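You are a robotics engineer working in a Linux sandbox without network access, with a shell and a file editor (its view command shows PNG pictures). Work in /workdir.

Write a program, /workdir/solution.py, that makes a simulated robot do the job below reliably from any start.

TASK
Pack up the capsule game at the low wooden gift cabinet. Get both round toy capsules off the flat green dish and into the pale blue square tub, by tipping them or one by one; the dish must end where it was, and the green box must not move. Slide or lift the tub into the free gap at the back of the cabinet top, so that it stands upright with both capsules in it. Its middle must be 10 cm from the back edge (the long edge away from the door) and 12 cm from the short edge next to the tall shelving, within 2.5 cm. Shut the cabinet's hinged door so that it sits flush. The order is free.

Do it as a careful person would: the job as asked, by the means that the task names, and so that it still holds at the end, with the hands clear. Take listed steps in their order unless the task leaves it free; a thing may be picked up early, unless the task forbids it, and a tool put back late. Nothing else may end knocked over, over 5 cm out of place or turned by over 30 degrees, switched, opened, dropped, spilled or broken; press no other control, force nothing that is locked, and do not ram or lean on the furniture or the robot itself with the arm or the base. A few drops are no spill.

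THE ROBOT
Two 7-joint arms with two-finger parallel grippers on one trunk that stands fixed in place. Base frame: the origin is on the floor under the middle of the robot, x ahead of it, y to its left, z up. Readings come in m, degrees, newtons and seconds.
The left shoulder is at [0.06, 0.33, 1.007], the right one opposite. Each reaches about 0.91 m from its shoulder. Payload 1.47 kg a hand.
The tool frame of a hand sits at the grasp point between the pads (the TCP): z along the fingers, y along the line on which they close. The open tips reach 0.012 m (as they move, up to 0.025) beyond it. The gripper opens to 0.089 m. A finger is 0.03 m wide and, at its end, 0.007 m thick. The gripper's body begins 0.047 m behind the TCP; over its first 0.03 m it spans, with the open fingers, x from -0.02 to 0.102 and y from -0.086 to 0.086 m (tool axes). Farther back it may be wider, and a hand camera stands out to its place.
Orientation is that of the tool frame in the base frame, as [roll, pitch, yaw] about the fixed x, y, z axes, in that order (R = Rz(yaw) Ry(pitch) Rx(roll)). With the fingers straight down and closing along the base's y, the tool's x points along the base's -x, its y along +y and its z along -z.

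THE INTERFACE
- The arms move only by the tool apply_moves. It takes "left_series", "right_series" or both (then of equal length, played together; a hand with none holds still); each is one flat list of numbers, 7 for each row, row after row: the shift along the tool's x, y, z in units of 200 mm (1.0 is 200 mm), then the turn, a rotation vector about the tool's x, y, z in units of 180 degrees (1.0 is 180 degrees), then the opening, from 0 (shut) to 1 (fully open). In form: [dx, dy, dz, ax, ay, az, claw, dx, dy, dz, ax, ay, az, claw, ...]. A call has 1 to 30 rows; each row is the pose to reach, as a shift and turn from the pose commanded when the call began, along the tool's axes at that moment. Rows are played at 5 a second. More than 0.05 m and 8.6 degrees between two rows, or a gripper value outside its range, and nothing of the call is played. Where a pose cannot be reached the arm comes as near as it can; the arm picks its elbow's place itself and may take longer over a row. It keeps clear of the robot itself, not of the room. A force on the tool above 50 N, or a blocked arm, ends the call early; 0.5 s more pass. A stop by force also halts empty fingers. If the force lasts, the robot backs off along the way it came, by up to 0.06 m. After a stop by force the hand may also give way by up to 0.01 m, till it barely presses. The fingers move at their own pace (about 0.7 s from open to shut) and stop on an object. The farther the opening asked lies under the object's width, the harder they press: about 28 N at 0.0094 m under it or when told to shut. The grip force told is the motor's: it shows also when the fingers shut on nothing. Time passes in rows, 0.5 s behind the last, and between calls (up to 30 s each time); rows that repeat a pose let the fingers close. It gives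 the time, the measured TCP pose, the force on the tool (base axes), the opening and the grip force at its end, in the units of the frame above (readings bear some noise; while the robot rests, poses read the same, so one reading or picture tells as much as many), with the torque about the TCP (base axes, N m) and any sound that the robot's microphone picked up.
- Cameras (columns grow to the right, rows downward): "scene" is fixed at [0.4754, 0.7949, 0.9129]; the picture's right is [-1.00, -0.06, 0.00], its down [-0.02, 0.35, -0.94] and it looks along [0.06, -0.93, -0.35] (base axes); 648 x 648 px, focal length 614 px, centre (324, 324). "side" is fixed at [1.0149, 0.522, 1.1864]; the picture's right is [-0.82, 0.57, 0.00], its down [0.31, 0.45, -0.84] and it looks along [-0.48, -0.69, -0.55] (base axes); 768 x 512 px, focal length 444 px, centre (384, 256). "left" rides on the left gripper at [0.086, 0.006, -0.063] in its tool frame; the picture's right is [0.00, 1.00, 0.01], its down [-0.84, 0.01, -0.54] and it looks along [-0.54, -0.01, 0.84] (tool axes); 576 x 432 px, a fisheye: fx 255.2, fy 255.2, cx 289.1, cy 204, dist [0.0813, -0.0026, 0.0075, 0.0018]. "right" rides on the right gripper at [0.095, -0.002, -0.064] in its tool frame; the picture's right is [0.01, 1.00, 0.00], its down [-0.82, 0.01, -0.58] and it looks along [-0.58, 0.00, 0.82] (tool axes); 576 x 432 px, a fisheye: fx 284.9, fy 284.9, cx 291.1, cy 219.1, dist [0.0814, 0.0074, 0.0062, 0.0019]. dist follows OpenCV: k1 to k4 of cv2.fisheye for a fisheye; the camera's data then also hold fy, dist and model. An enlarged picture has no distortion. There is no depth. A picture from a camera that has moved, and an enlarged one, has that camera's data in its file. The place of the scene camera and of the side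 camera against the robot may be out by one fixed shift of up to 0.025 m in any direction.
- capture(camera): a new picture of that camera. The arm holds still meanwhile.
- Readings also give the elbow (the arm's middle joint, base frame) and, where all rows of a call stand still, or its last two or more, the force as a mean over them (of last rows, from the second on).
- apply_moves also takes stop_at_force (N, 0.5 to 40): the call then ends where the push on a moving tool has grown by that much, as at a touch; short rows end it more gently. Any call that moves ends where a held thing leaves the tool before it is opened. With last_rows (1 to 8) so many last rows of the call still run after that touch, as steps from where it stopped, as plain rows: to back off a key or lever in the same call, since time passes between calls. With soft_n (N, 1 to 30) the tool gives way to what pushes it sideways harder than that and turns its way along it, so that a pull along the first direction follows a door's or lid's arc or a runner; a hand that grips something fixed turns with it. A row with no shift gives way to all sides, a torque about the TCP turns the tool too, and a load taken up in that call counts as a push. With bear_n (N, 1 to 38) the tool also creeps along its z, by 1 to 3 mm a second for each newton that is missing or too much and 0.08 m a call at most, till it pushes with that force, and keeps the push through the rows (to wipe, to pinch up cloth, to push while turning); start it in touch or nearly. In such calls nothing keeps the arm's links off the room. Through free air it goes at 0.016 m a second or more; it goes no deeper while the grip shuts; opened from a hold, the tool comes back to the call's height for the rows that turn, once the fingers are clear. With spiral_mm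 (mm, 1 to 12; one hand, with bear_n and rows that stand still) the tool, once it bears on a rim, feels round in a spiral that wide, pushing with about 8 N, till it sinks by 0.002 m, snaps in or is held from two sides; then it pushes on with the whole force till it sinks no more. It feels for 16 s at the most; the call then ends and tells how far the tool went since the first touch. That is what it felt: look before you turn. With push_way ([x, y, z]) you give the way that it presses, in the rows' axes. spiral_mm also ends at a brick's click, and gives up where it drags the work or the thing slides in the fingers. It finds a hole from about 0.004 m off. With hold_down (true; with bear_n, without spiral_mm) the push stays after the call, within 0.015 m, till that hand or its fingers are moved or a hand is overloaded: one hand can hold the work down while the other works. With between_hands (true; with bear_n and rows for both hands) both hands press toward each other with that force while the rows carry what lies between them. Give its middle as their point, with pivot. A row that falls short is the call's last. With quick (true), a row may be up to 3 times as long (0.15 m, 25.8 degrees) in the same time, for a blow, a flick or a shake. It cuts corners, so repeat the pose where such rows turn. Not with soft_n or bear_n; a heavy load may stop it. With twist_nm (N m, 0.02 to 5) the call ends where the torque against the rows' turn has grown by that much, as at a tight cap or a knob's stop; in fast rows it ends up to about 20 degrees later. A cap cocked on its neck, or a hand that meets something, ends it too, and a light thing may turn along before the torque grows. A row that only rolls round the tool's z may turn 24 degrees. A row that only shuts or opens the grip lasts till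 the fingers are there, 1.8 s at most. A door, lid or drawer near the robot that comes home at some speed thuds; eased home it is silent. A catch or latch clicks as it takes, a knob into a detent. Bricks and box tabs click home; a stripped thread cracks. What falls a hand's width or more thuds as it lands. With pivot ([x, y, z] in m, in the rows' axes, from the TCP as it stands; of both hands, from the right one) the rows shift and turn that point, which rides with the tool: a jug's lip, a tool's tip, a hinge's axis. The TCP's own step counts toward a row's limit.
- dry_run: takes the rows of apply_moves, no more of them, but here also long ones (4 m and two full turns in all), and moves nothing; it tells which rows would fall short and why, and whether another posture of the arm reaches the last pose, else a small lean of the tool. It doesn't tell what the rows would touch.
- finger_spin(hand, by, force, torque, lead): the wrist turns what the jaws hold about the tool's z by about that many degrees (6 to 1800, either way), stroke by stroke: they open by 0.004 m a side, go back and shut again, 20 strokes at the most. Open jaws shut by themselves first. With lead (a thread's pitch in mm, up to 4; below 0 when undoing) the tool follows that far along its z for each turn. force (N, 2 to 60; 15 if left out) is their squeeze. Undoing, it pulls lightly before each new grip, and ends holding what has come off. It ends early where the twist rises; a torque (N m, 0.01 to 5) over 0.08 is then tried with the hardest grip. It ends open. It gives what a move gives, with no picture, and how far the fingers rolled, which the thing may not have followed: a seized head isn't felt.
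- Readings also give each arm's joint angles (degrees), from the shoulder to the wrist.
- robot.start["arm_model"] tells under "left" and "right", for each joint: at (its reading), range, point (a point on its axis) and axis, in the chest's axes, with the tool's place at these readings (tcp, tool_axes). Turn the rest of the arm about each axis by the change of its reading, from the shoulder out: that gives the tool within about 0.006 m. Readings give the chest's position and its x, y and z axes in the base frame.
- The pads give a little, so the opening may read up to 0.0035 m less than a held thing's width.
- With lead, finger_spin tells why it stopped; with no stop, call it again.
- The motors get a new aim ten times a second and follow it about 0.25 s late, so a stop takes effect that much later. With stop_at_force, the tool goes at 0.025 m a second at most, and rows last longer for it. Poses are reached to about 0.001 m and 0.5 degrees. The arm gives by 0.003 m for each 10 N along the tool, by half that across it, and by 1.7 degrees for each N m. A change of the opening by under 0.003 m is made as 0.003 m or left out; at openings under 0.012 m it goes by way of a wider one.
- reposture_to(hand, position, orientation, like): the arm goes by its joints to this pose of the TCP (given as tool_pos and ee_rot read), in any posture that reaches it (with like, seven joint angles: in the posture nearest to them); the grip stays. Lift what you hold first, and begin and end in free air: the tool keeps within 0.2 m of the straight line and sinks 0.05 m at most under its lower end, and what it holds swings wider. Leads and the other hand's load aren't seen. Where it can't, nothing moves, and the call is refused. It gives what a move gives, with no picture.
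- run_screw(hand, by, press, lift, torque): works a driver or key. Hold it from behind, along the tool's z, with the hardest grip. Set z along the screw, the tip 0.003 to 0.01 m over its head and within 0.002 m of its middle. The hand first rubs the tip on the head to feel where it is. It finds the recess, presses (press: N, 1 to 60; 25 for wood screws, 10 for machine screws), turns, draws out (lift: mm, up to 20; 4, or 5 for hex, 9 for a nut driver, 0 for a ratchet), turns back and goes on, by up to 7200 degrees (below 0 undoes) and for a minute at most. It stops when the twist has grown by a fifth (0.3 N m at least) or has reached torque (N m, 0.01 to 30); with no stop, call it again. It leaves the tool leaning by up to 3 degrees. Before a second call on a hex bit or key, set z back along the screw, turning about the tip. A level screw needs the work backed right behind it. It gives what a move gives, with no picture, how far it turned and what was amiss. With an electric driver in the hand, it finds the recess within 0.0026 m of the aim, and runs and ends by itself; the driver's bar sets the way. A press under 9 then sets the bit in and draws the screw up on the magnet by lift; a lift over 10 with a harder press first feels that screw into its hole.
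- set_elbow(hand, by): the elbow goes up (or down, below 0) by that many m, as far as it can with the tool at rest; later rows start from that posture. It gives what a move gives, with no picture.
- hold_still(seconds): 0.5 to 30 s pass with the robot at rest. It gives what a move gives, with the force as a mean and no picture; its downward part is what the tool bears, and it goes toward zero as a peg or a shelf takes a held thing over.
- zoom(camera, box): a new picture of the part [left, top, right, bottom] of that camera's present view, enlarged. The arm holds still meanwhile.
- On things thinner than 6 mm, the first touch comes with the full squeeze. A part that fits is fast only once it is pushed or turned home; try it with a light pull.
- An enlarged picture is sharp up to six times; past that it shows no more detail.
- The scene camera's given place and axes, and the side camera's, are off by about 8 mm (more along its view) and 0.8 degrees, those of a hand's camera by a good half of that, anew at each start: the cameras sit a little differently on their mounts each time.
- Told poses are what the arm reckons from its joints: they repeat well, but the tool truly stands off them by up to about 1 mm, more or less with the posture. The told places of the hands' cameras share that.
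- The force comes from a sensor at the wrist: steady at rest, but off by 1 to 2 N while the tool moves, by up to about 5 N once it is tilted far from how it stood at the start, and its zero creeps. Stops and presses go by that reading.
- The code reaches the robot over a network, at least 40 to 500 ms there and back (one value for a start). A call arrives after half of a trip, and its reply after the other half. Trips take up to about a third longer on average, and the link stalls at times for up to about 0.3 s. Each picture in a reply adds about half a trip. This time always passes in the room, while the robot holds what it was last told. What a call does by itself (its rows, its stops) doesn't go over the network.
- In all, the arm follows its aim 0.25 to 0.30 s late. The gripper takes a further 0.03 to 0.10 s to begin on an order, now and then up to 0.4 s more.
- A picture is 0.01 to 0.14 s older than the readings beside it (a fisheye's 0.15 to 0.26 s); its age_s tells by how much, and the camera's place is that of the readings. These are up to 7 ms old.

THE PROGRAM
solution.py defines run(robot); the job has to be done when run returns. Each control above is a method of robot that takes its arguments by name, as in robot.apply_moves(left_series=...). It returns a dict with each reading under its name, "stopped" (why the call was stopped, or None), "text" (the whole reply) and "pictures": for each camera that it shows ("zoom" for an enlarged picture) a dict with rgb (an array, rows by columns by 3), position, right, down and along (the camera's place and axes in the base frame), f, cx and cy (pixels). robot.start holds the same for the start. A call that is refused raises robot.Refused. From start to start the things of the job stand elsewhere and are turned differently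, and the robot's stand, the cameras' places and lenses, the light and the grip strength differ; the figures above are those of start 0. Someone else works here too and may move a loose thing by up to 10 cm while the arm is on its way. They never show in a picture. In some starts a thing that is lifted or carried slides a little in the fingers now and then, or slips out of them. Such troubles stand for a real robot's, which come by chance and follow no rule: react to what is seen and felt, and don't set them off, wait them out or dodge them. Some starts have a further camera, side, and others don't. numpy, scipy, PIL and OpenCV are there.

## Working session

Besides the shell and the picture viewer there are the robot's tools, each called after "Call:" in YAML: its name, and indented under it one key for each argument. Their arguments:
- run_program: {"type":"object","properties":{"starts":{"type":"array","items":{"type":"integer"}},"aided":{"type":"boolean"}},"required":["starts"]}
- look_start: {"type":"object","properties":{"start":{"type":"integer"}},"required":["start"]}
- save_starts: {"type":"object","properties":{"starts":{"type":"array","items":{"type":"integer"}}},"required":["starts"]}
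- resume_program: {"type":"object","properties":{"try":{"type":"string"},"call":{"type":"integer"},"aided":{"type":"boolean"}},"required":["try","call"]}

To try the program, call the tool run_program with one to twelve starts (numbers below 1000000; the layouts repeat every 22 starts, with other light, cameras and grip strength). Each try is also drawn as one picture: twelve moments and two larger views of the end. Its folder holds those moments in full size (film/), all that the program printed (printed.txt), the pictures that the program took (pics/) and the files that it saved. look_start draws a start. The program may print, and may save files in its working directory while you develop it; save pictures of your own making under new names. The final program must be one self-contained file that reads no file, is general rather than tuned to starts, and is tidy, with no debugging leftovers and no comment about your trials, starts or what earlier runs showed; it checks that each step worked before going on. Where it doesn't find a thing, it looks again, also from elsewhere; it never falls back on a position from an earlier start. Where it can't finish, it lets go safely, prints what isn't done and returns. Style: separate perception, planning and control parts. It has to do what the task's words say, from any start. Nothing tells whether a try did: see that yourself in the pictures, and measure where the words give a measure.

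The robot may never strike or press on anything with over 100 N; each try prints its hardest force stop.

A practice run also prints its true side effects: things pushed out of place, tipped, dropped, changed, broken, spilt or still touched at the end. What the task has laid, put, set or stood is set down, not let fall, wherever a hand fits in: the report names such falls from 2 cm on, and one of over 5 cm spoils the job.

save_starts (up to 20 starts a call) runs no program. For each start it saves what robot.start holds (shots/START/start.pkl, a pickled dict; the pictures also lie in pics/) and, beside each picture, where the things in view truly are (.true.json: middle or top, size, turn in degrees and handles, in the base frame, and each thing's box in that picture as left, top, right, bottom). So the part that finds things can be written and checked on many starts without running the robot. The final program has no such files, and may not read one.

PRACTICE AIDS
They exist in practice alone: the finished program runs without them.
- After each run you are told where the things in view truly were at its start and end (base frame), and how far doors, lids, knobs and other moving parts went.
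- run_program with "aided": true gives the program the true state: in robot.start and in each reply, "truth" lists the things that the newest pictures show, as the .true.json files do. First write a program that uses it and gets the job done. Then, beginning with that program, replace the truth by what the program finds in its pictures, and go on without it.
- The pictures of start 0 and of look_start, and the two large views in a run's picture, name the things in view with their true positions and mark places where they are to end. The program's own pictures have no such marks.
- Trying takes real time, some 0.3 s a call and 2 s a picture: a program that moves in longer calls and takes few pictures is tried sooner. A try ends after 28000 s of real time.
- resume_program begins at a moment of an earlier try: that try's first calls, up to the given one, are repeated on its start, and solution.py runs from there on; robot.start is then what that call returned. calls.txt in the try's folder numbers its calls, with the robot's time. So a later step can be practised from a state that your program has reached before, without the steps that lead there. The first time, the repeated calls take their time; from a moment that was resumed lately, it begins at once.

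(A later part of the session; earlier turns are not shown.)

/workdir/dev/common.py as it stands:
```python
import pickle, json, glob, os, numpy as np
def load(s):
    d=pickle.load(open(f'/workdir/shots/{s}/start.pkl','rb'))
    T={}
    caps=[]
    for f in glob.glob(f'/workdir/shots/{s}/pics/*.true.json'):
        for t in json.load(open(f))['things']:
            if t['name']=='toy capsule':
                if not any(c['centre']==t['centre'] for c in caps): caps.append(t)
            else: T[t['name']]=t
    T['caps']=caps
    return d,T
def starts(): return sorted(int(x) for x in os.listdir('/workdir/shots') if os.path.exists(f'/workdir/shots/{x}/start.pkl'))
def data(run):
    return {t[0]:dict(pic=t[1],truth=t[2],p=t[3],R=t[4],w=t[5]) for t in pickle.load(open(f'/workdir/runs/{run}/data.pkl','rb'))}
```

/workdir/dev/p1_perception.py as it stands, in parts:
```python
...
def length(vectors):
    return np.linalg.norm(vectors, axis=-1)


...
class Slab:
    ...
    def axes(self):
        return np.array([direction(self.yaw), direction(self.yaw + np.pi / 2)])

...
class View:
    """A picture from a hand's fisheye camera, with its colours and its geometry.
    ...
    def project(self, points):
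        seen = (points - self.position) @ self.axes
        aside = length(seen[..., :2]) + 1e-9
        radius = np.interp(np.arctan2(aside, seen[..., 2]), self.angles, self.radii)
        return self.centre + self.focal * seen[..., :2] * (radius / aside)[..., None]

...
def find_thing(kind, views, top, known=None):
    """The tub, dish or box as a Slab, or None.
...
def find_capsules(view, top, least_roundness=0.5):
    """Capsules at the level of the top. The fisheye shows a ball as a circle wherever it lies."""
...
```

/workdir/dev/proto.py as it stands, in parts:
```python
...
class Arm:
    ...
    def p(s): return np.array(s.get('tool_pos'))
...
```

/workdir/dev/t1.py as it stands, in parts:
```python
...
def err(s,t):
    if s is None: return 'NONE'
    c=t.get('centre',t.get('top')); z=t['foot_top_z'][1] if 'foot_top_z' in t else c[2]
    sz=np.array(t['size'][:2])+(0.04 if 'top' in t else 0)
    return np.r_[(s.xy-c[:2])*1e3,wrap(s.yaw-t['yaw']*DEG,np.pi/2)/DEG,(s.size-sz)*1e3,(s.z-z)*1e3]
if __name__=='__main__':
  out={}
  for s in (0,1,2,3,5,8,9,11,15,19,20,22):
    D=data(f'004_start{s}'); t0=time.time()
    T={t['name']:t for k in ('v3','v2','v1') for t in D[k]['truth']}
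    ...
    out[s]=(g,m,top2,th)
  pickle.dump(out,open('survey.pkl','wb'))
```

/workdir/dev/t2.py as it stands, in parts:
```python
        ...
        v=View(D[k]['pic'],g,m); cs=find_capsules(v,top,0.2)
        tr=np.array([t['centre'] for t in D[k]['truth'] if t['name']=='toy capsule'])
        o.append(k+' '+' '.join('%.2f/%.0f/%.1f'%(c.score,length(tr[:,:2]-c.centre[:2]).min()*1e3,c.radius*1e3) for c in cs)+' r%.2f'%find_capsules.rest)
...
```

View /workdir/dev/a.png

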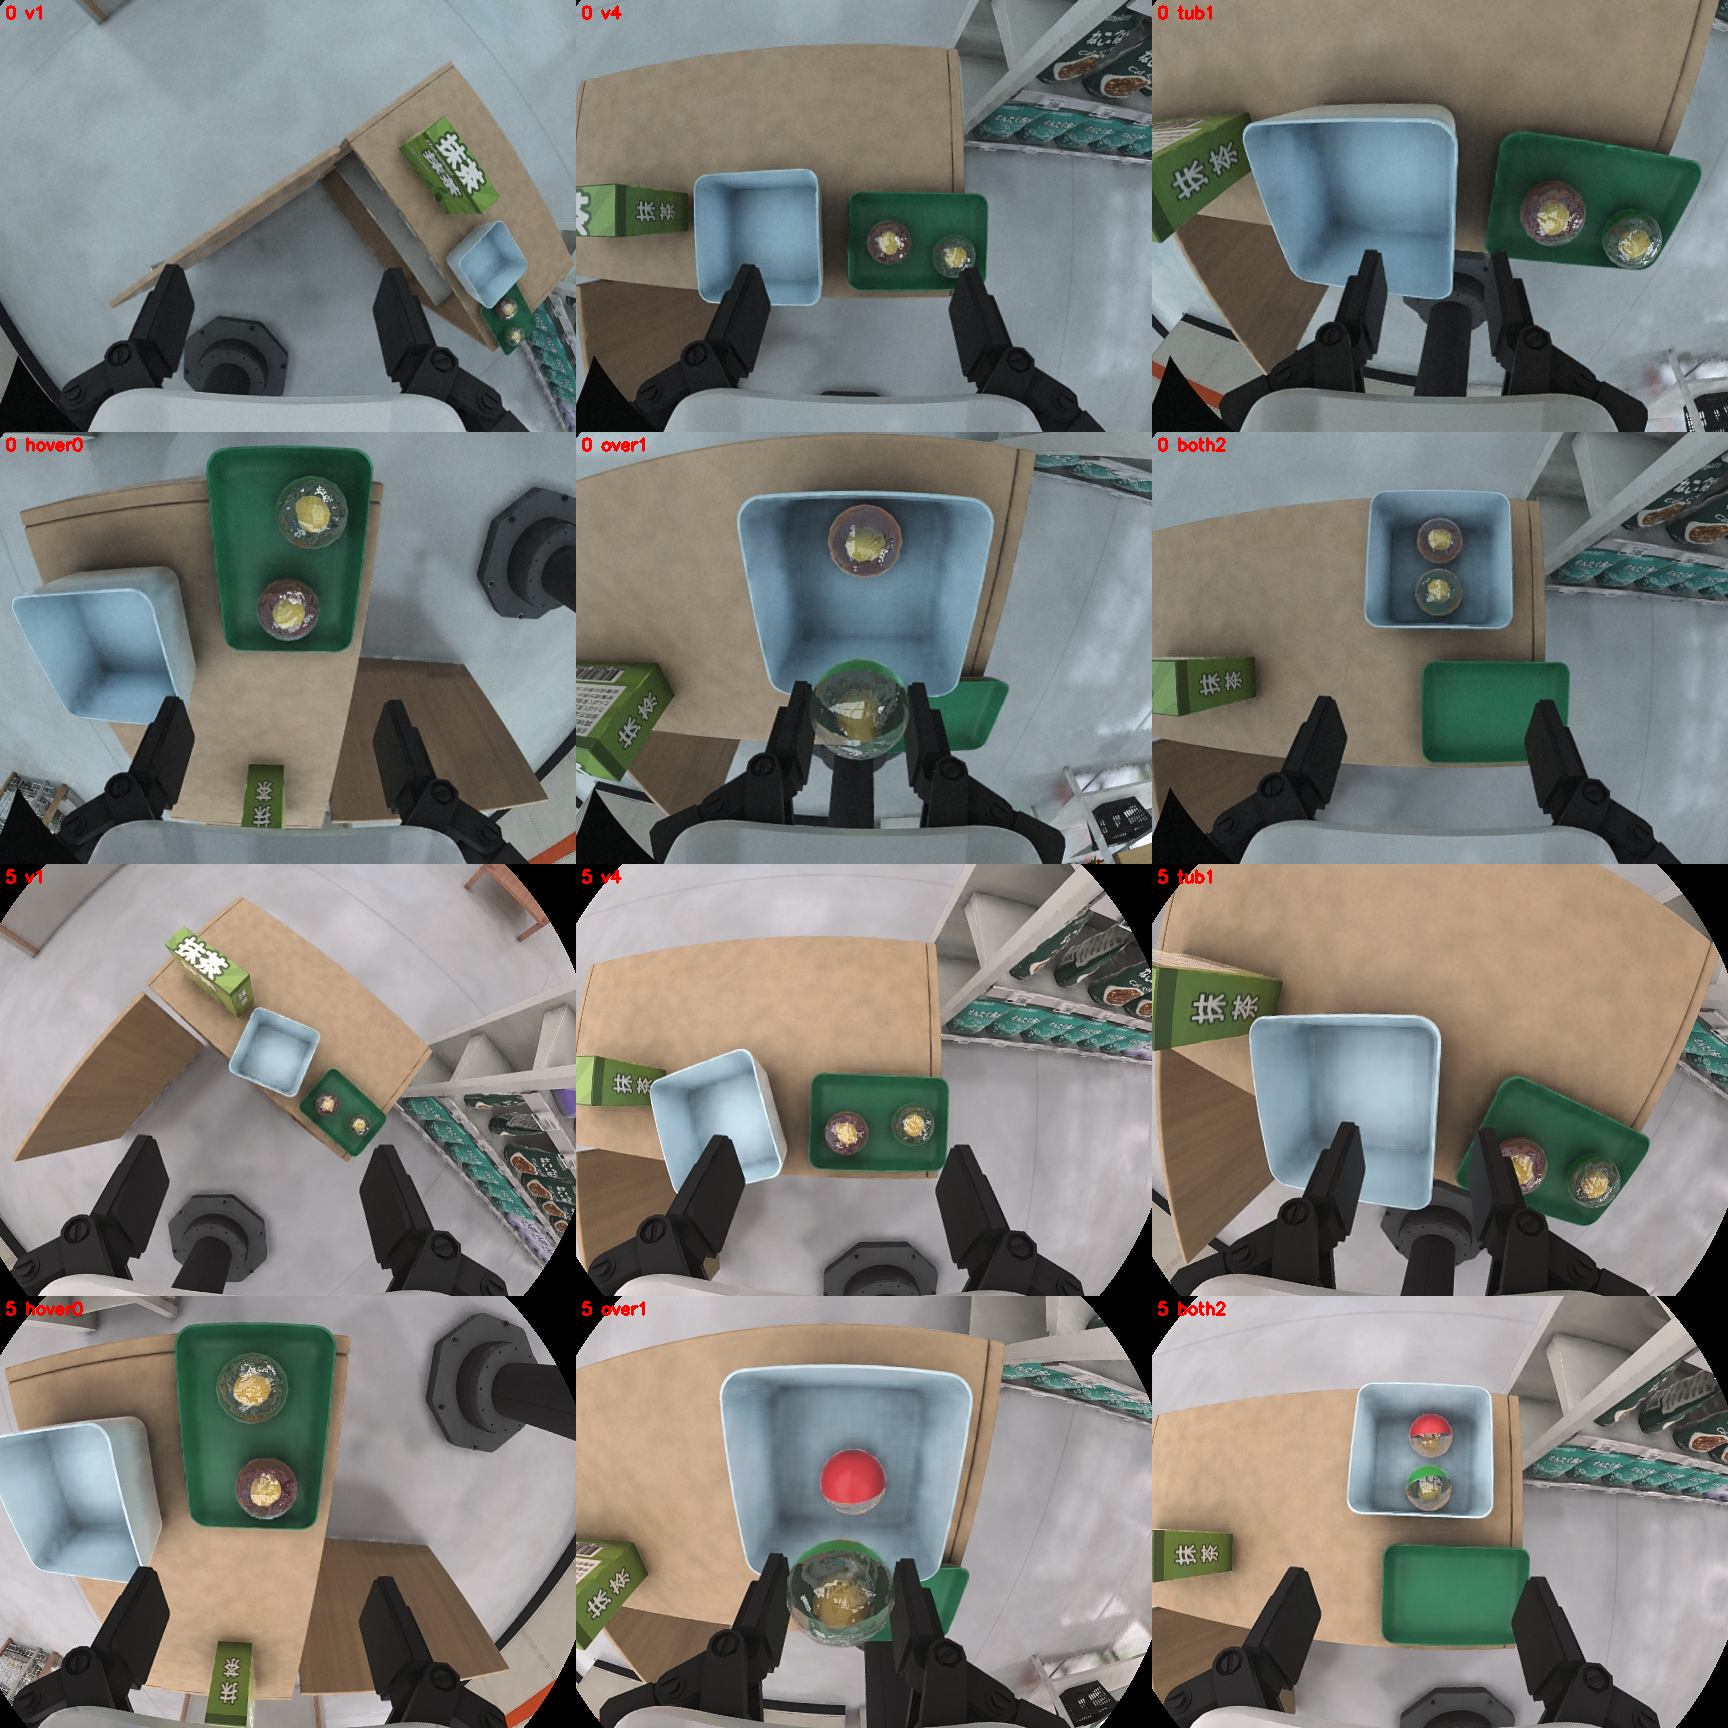

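View /workdir/start0/pics/000_scene.png

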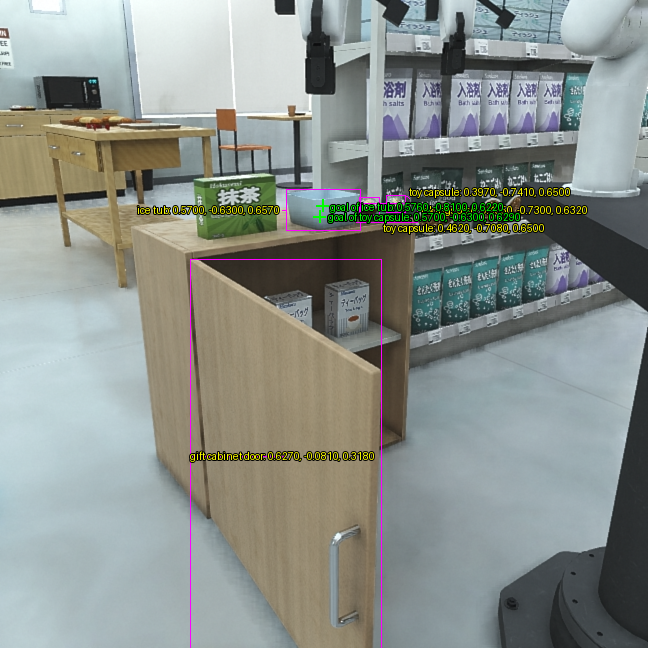

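```bash
cd /workdir/dev && cat > t3.py <<'E'
from t1 import *
import p1_perception as P
from multiprocessing import Pool
P.CAPSULE_COUNT=6
S=pickle.load(open('survey.pkl','rb'))
def odd(view,c):
    px=view.project(c.centre); sight=c.centre-view.position
    r=c.radius/((length(sight) + sight @ view.axes[:, 2]) / (2 * view.focal[0]))
    rows,cols=np.indices(view.colour.shape)
    off=(cols-px[0]+1j*(rows-px[1]))/r
    ins=view.colour[(np.abs(off)<0.85)]
    ring=(np.abs(off)>1.2)&(np.abs(off)<1.45)
    sec=np.floor(np.angle(off[ring])/(np.pi/6))
    ar=view.colour[ring]
    s=np.array([ar[sec==k].mean() for k in np.unique(sec)])
    d=np.abs(ins[:,None]-s).min(axis=1)
    return np.percentile(d,75), d.mean()
def one(s):
    g,m,top,th=S[s]
    D=data(f'004_start{s}'); o=[]
    for k in ('v3','v4','v5','tub0','tub1','both0','hover0','over0','both1','hover1','over1','both2','door1','end'):
        if k not in D: continue
        v=View(D[k]['pic'],g,m); cs=find_capsules(v,top,0.4)
        tr=np.array([t['centre'] for t in D[k]['truth'] if t['name']=='toy capsule']+[[9,9,9]])
        for c in cs: o.append((s,k,length(tr-c.centre).min(),c.score,*odd(v,c),c.radius,v.project(c.centre)))
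    return o
if __name__=='__main__':
    with Pool(6) as p: R=sum(p.map(one,list(S)),[])
    pickle.dump(R,open('cand.pkl','wb'))
    import matplotlib; matplotlib.use('Agg'); import matplotlib.pyplot as plt
    A=np.array([r[2:7] for r in R]); t=A[:,0]<0.012
    f,a=plt.subplots(1,2,figsize=(14,7))
    for i in (0,1): a[i].plot(A[t,1],A[t,2+i],'g.');a[i].plot(A[~t,1],A[~t,2+i],'rx'); a[i].set_ylim(0,0.8)
    plt.savefig('a.png')
E
nproc; time OMP_NUM_THREADS=1 python3 t3.py
```

```text
2Traceback (most recent call last):
  File "/workdir/dev/t3.py", line 30, in <module>
    import matplotlib; matplotlib.use('Agg'); import matplotlib.pyplot as plt
    ^^^^^^^^^^^^^^^^^
ModuleNotFoundError: No module named 'matplotlib'

real	1m22.982s
user	2m41.743s
sys	0m1.436s
```

```bash
cd /workdir/dev && cat > sc.py <<'E'
import pickle,numpy as np,cv2
R=pickle.load(open('cand.pkl','rb'))
A=np.array([r[2:7] for r in R]); t=A[:,0]<0.012
ims=[]
for i in (0,1):
    im=np.full((640,640,3),255,np.uint8)
    for g in np.arange(0,1,0.1):
        cv2.line(im,(int((g-.38)*1000),0),(int((g-.38)*1000),640),(200,200,200)); cv2.line(im,(0,int(630-g*1000)),(640,int(630-g*1000)),(200,200,200))
    for a,k in zip(A,t): cv2.circle(im,(int((a[1]-.38)*1000),int(630-min(a[2+i],.62)*1000)),2,(0,160,0) if k else (0,0,255),-1)
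    ims.append(im)
cv2.imwrite('a.png',np.hstack(ims))
for r in R:
    if (r[2]>=0.012 and r[3]>0.47 and r[5]>0.08) or (r[2]<0.012 and (r[3]<0.6 or r[5]<0.12)): print(r[0],r[1],np.round(r[2:7],3),r[7].round())
E
python3 sc.py
```

```text
0 v5 [0.27  0.568 0.134 0.088 0.021] [283.  66.]
0 both0 [0.003 0.41  0.126 0.073 0.022] [379. 296.]
0 hover0 [0.265 0.578 0.123 0.101 0.026] [264. 350.]
0 over0 [0.122 0.644 0.437 0.348 0.023] [284. 285.]
0 both1 [0.003 0.436 0.116 0.067 0.022] [379. 297.]
0 hover1 [0.283 0.569 0.117 0.096 0.026] [257. 371.]
0 over1 [0.118 0.481 0.088 0.091 0.027] [279. 256.]
1 v3 [0.005 0.83  0.141 0.105 0.023] [465. 205.]
1 v5 [0.17  0.495 0.12  0.082 0.023] [361. 382.]
1 both0 [0.281 0.508 0.434 0.344 0.027] [  1. 270.]
1 hover0 [0.27  0.614 0.133 0.103 0.027] [251. 374.]
1 hover0 [0.4   0.5   0.489 0.381 0.021] [250. 409.]
1 over0 [0.102 0.686 0.475 0.346 0.023] [269. 308.]
1 both1 [0.351 0.543 0.449 0.361 0.027] [  1. 271.]
1 hover1 [0.343 0.583 0.193 0.156 0.027] [271. 395.]
1 over1 [0.133 0.59  0.236 0.143 0.022] [262. 311.]
1 both2 [0.354 0.504 0.51  0.417 0.027] [  4. 271.]
1 door1 [0.006 0.712 0.115 0.104 0.022] [326.  38.]
1 door1 [0.365 0.536 0.135 0.081 0.027] [ 74. 123.]
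1 door1 [0.007 0.512 0.228 0.195 0.024] [321.   6.]
1 end [0.343 0.619 0.213 0.162 0.027] [ 22. 237.]
2 v3 [0.007 0.857 0.167 0.117 0.022] [500. 220.]
2 both0 [0.27  0.569 0.119 0.082 0.024] [ 41. 232.]
2 hover0 [0.27  0.614 0.151 0.112 0.026] [272. 351.]
2 over0 [0.091 0.63  0.476 0.314 0.022] [296. 298.]
2 both1 [0.146 0.574 0.133 0.099 0.027] [ 46. 229.]
2 hover1 [0.149 0.616 0.148 0.111 0.027] [274. 374.]
2 over1 [0.08  0.647 0.455 0.283 0.022] [296. 297.]
2 door1 [0.126 0.528 0.168 0.102 0.026] [111.  91.]
2 end [0.111 0.57  0.131 0.092 0.026] [ 58. 199.]
3 v5 [0.261 0.508 0.108 0.085 0.027] [288.  95.]
3 over0 [0.121 0.64  0.463 0.382 0.026] [283. 318.]
3 hover1 [0.014 0.65  0.323 0.185 0.021] [119. 295.]
3 hover1 [0.287 0.556 0.124 0.104 0.027] [277. 407.]
3 over1 [0.153 0.54  0.225 0.152 0.025] [284. 324.]
5 v3 [0.018 0.734 0.296 0.22  0.022] [490. 234.]
5 v5 [0.281 0.483 0.128 0.094 0.027] [276.  73.]
5 v5 [0.157 0.478 0.138 0.086 0.023] [349. 381.]
5 tub0 [0.013 0.821 0.264 0.192 0.023] [418. 286.]
5 tub1 [0.013 0.803 0.279 0.201 0.025] [441. 317.]
5 tub1 [0.009 0.581 0.247 0.186 0.024] [368. 301.]
5 over0 [0.112 0.618 0.415 0.322 0.024] [263. 304.]
5 over1 [0.124 0.596 0.36  0.306 0.026] [263. 308.]
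5 door1 [0.016 0.922 0.979 0.601 0.025] [338.  28.]
5 door1 [0.017 0.625 0.329 0.251 0.022] [337.  62.]
8 v3 [0.012 0.725 0.125 0.097 0.021] [513. 227.]
8 v5 [0.264 0.539 0.117 0.095 0.027] [289. 100.]
8 hover0 [0.26  0.569 0.138 0.104 0.026] [267. 386.]
8 hover0 [0.482 0.532 0.227 0.22  0.024] [231. 431.]
8 hover0 [0.42  0.472 0.234 0.16  0.021] [264. 425.]
8 over0 [0.099 0.595 0.425 0.333 0.027] [280. 329.]
8 over0 [0.443 0.474 0.275 0.183 0.021] [ 74. 366.]
8 hover1 [0.291 0.603 0.141 0.11  0.026] [286. 408.]
8 over1 [0.151 0.546 0.378 0.271 0.027] [276. 331.]
8 door1 [0.278 0.565 0.154 0.087 0.027] [159. 143.]
9 tub1 [0.006 0.482 0.319 0.25  0.023] [414. 373.]
9 over0 [0.109 0.592 0.502 0.35  0.023] [261. 323.]
9 over0 [0.005 0.467 0.272 0.223 0.021] [279. 427.]
9 both1 [0.331 0.559 0.154 0.125 0.026] [ 19. 279.]
9 hover1 [0.338 0.558 0.197 0.148 0.027] [268. 404.]
9 over1 [0.134 0.607 0.457 0.361 0.027] [263. 325.]
9 both2 [0.005 0.814 0.133 0.119 0.023] [274. 188.]
9 both2 [0.344 0.566 0.242 0.184 0.027] [ 19. 280.]
9 door1 [0.002 0.676 0.113 0.089 0.022] [330.  44.]
9 end [0.004 0.829 0.14  0.112 0.024] [273. 156.]
9 end [0.342 0.577 0.132 0.104 0.026] [ 32. 250.]
11 v3 [0.003 0.829 0.151 0.1   0.022] [482. 214.]
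11 v5 [0.256 0.57  0.22  0.138 0.026] [300.  19.]
11 tub1 [0.001 0.811 0.154 0.118 0.024] [494. 190.]
11 over0 [0.005 0.73  0.138 0.11  0.024] [531. 350.]
11 over0 [0.093 0.697 0.429 0.292 0.021] [310. 294.]
11 over1 [0.081 0.677 0.407 0.268 0.021] [310. 293.]
11 door1 [0.002 0.677 0.147 0.108 0.023] [196. 109.]
15 hover0 [0.404 0.511 0.408 0.312 0.021] [288. 405.]
15 over0 [0.101 0.575 0.315 0.242 0.021] [287. 330.]
15 over1 [0.122 0.526 0.295 0.198 0.023] [290. 326.]
15 door1 [0.007 0.741 0.151 0.11  0.021] [326.  47.]
19 v5 [0.279 0.501 0.127 0.089 0.023] [334.  47.]
19 both0 [0.257 0.524 0.128 0.093 0.026] [106. 231.]
19 both0 [0.005 0.463 0.151 0.092 0.027] [403. 311.]
19 over0 [0.126 0.638 0.405 0.327 0.026] [307. 288.]
19 both1 [0.005 0.486 0.079 0.062 0.023] [397. 312.]
19 hover1 [0.012 0.781 0.332 0.261 0.024] [125. 249.]
19 over1 [0.143 0.588 0.306 0.237 0.025] [306. 287.]
19 door1 [0.007 0.675 0.129 0.115 0.023] [391.  27.]
20 v3 [0.005 0.865 0.125 0.093 0.022] [475. 244.]
20 tub0 [0.005 0.88  0.133 0.101 0.024] [464. 261.]
20 tub1 [0.006 0.855 0.127 0.099 0.023] [497. 287.]
20 both0 [0.242 0.584 0.174 0.135 0.027] [ 54. 254.]
20 over0 [0.094 0.673 0.363 0.276 0.024] [288. 306.]
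20 both1 [0.328 0.564 0.183 0.14  0.027] [ 54. 255.]
20 hover1 [0.333 0.589 0.134 0.112 0.027] [264. 393.]
20 over1 [0.138 0.654 0.36  0.299 0.025] [290. 306.]
20 both2 [0.334 0.574 0.147 0.118 0.027] [ 53. 252.]
22 over0 [0.119 0.694 0.42  0.336 0.024] [318. 268.]
22 over0 [0.134 0.542 0.121 0.115 0.021] [276. 332.]
22 hover1 [0.279 0.529 0.115 0.088 0.027] [277. 351.]
```

View /workdir/dev/a.png

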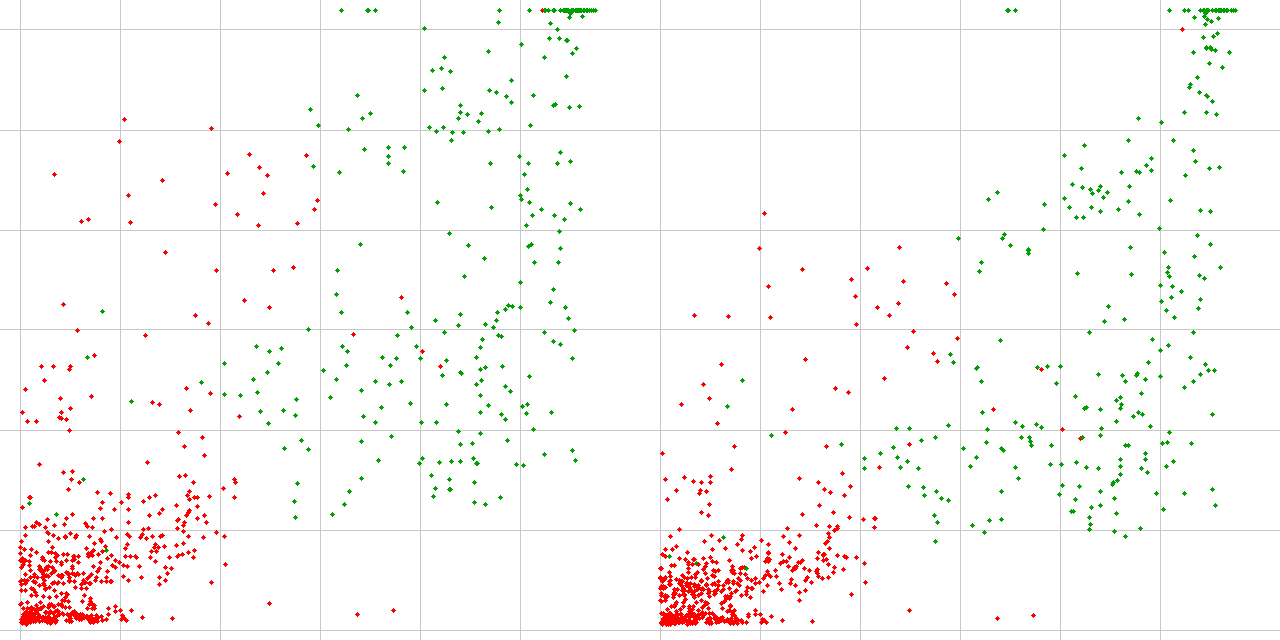

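```bash
cd /workdir/dev && grep -h -E "^(gap|lean|shut at)" ../runs/004_*/printed.txt | awk '{printf "%s %.4f %.1f | ", $1, ($1=="shut"?$3:$2), $3} NR%4==0{print ""}'; grep -h -i "click" ../runs/004_*/printed.txt | cut -c1-12,200-420 | head -4; python3 - <<'E'
from common import *
from scipy.spatial.transform import Rotation as R
rows=[]
for s in starts():
    d,T=load(s)
    p=d['pictures']['right']; A=R.from_euler('xyz',d['right_ee_rot'],degrees=True).as_matrix()
    off=A.T@(np.array(p['position'])-d['right_tool_pos']); al=A.T@p['along']
    g=lambda n:T[n]['size'] if n in T else [np.nan]*3
    rows.append([*off,np.degrees(np.arctan2(-al[0],al[2])),p['f'],*(T['caps'][0]['size'] if T['caps'] else [np.nan]*3),*g('ice tub'),*g('takings dish'),*g('matcha wafers box'),*d['left_tool_pos'],*d['right_tool_pos']])
np.set_printoptions(precision=3,suppress=True,linewidth=220)
print(np.nanmin(rows,0));print(np.nanmax(rows,0))
print([j['range'] for j in d['arm_model']['right']['joints']] if 'joints' in d['arm_model']['right'] else d['arm_model']['right'])
print([k for k in d])
E
python3 t1.py | grep -o "{.*}"  | tr '\n' ' '
```

```text
lean 0.0000 -0.1 | gap 0.0002 10.0 | gap -0.0001 0.0 | shut -0.1975 -0.2 | 
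lean 30.0000 -0.1 | gap -0.0001 22.0 | gap -0.0016 7.0 | shut -0.1996 -0.2 | 
lean 20.0000 -0.0 | gap 0.0052 44.0 | gap 0.0062 37.0 | shut -0.1997 -0.2 | 
lean 31.0000 -0.0 | gap -0.0019 36.0 | gap 0.0004 16.0 | shut -0.1985 -0.2 | 
lean 0.0000 -0.1 | gap -0.0011 0.0 | gap -0.0016 0.0 | shut -0.1978 -0.2 | 
lean 16.0000 -0.1 | gap 0.0565 44.0 | gap 0.0293 44.0 | shut -0.1976 -0.2 | 
lean 15.0000 -0.1 | gap -0.0009 6.0 | gap -0.0006 0.0 | shut -0.1996 -0.2 | 
lean 0.0000 -0.1 | gap 0.0009 10.0 | gap 0.0003 0.0 | shut -0.1975 -0.2 | 
lean 6.0000 -0.1 | gap 0.0007 10.0 | gap -0.0015 0.0 | shut -0.1986 -0.2 | 
lean 15.0000 -0.2 | gap 0.0005 17.0 | gap 0.0290 3.0 | shut -0.1975 -0.2 | 
lean 1.0000 -0.1 | gap -0.0006 2.0 | gap -0.0012 0.0 | shut -0.1973 -0.2 | 
lean 41.0000 -0.2 | gap 0.0010 22.0 | gap 0.0001 7.0 | shut -0.1982 -0.2 | 
shut right 1s was asked; the heard: click
shut right 1 asked; the heard: click
shut right 1s asked; the heard: click
shut right 1asked; the heard: click
[  0.083  -0.007  -0.067  26.309 243.3     0.048   0.048   0.047   0.13    0.13    0.07    0.16    0.11    0.02    0.17    0.05    0.12    0.452  -0.074   0.903   0.069  -0.731   0.906]
[  0.095   0.006  -0.059  36.109 293.5     0.048   0.048   0.047   0.13    0.13    0.07    0.16    0.11    0.02    0.17    0.05    0.12    0.587   0.153   1.008   0.518  -0.249   1.02 ]
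{'at': [-84.06, -26.38, 57.5, 123.57, 23.07, 72.78, 143.3], 'range': [[-175.0, 175.0], [-116.0, 118.0], [-175.0, 175.0], [-3.0, 181.0], [-175.0, 175.0], [-95.0, 178.0], [-175.0, 175.0]], 'point': [[0.06, -0.33, 0.0], [0.06, -0.33, 0.0], [0.0465, -0.2005, 0.2625], [0.0932, -0.2211, 0.275], [0.3906, -0.4047, 0.2416], [0.3906, -0.4047, 0.2416], [0.4515, -0.4501, 0.1445]], 'axis': [[0.0, 0.0, 1.0], [0.9946, 0.1034, 0.0], [-0.0459, 0.4419, 0.8959], [0.4562, 0.8071, -0.3747], [0.7659, -0.5706, -0.2965], [0.5973, 0.802, -0.0004], [-0.0006, -0.0001, -1.0]], 'slides': [False, False, False, False, False, False, False], 'tcp': [0.4514, -0.4502, -0.0053], 'tool_axes': [[-1.0, -0.0005, 0.0006], [-0.0005, 1.0, -0.0001], [-0.0006, -0.0001, -1.0]]}
['stopped', 'text', 't', 'left_tool_pos', 'left_ee_rot', 'left_force', 'left_torque', 'left_gripper_width', 'left_grasp_force', 'left_joint angles', 'left_elbow', 'right_tool_pos', 'right_ee_rot', 'right_force', 'right_torque', 'right_gripper_width', 'right_grasp_force', 'right_joint angles', 'right_elbow', 'chest position', 'chest axes', 'pictures', 'arm_model']
{-1: 0.004, 1: 0.154} {-1: 0.029, 1: 0.201} {-1: 0.053, 1: 0.2} {-1: 0.062, 1: 0.188} {-1: 0.048, 1: 0.148} {-1: 0.07, 1: 0.218} {-1: 0.04, 1: 0.165} {-1: 0.066, 1: 0.181} {-1: 0.067, 1: 0.187} {-1: 0.042, 1: 0.234} {-1: 0.053, 1: 0.188} {-1: 0.037, 1: 0.111} 
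```

```bash
cd /workdir/dev && cat > t4.py <<'E'
from t1 import *
S=pickle.load(open('survey.pkl','rb'))
for s,(g,m,top,th) in S.items():
    D=data(f'004_start{s}'); o=[]
    for k in ('tub1','pinch','both0','over0','over1'):
        v=View(D[k]['pic'],g,np.r_[m[:2],0,m[3:]]); t=find_thing('tub',[v],top,th['tub'])
        tr=[x for x in D[k]['truth'] if x['name']=='ice tub']
        e=err(t,tr[0]) if tr else 'notruth'
        o.append(k+' '+str(e[:3]))
    print(s,' | '.join(o))
E
python3 t4.py
```

```text
0 tub1 [ -5.1 -12.2   0.5] | pinch [ -5.2 -27.2   0.3] | both0 [-10.6   4.2   0.3] | over0 NON | over1 [-2.5 -8.7  0. ]
1 tub1 [-4.1 -4.8  0.5] | pinch [-7.3 -6.5 -0.1] | both0 [-2.8  2.4  0. ] | over0 NON | over1 [-1.8 -2.9 -0. ]
2 tub1 [-14.8   9.2  -0. ] | pinch NON | both0 [-3.8 -2.1 -0.1] | over0 NON | over1 [-3.8  2.   0.2]
3 tub1 [-1.3  1.7 -0.1] | pinch [0.1 8.6 0.8] | both0 [ 0.8 -0.7  0.1] | over0 NON | over1 [ 1.6 -2.9 -0.1]
5 tub1 [ 3.6 -7.1 -1.3] | pinch [ 4.2 -5.  -0.7] | both0 [-2.5 -8.5 -0.5] | over0 NON | over1 [-0.4 -7.8 -0. ]
8 tub1 [ 0.5  8.6 -0.2] | pinch [ 0.4 22.2  0.5] | both0 [ 0.9 -7.   0. ] | over0 NON | over1 [-1.1 -5.3 -0.2]
9 tub1 [-2.6  3.6  0. ] | pinch [ 1.3  7.4 -0. ] | both0 [ 0.2 -0.5 -0.6] | over0 NON | over1 [-1.1 -1.9 -0.3]
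11 tub1 [-17.8   5.5  -0.3] | pinch [-3.5  0.4 -0.4] | both0 [-1.6 -1.1 -0.3] | over0 [0.2 3.1 0.7] | over1 [0.6 5.3 0.6]
15 tub1 [10.7  7.9  0.5] | pinch [20.1 15.2  0.2] | both0 [11.1 -0.2  0. ] | over0 [-2.1 -4.2  0.4] | over1 [ 3.8 -8.2  0.3]
19 tub1 [-1.7 -4.9  0.3] | pinch [  0.5 -11.7   0.6] | both0 [-1.1  7.3 -0. ] | over0 NON | over1 [-4.5  4.   0.3]
20 tub1 [ -2.2 -10.6  -0.6] | pinch [ -2.4 -15.4  -0.4] | both0 [-5.1  1.1 -0.5] | over0 NON | over1 [-6.1  0.1 -0.7]
22 tub1 [0.1 1.8 0.7] | pinch [1.9 7.3 0.7] | both0 [2.4 1.6 0.5] | over0 NON | over1 [ 1.3 -1.8  0.4]
```

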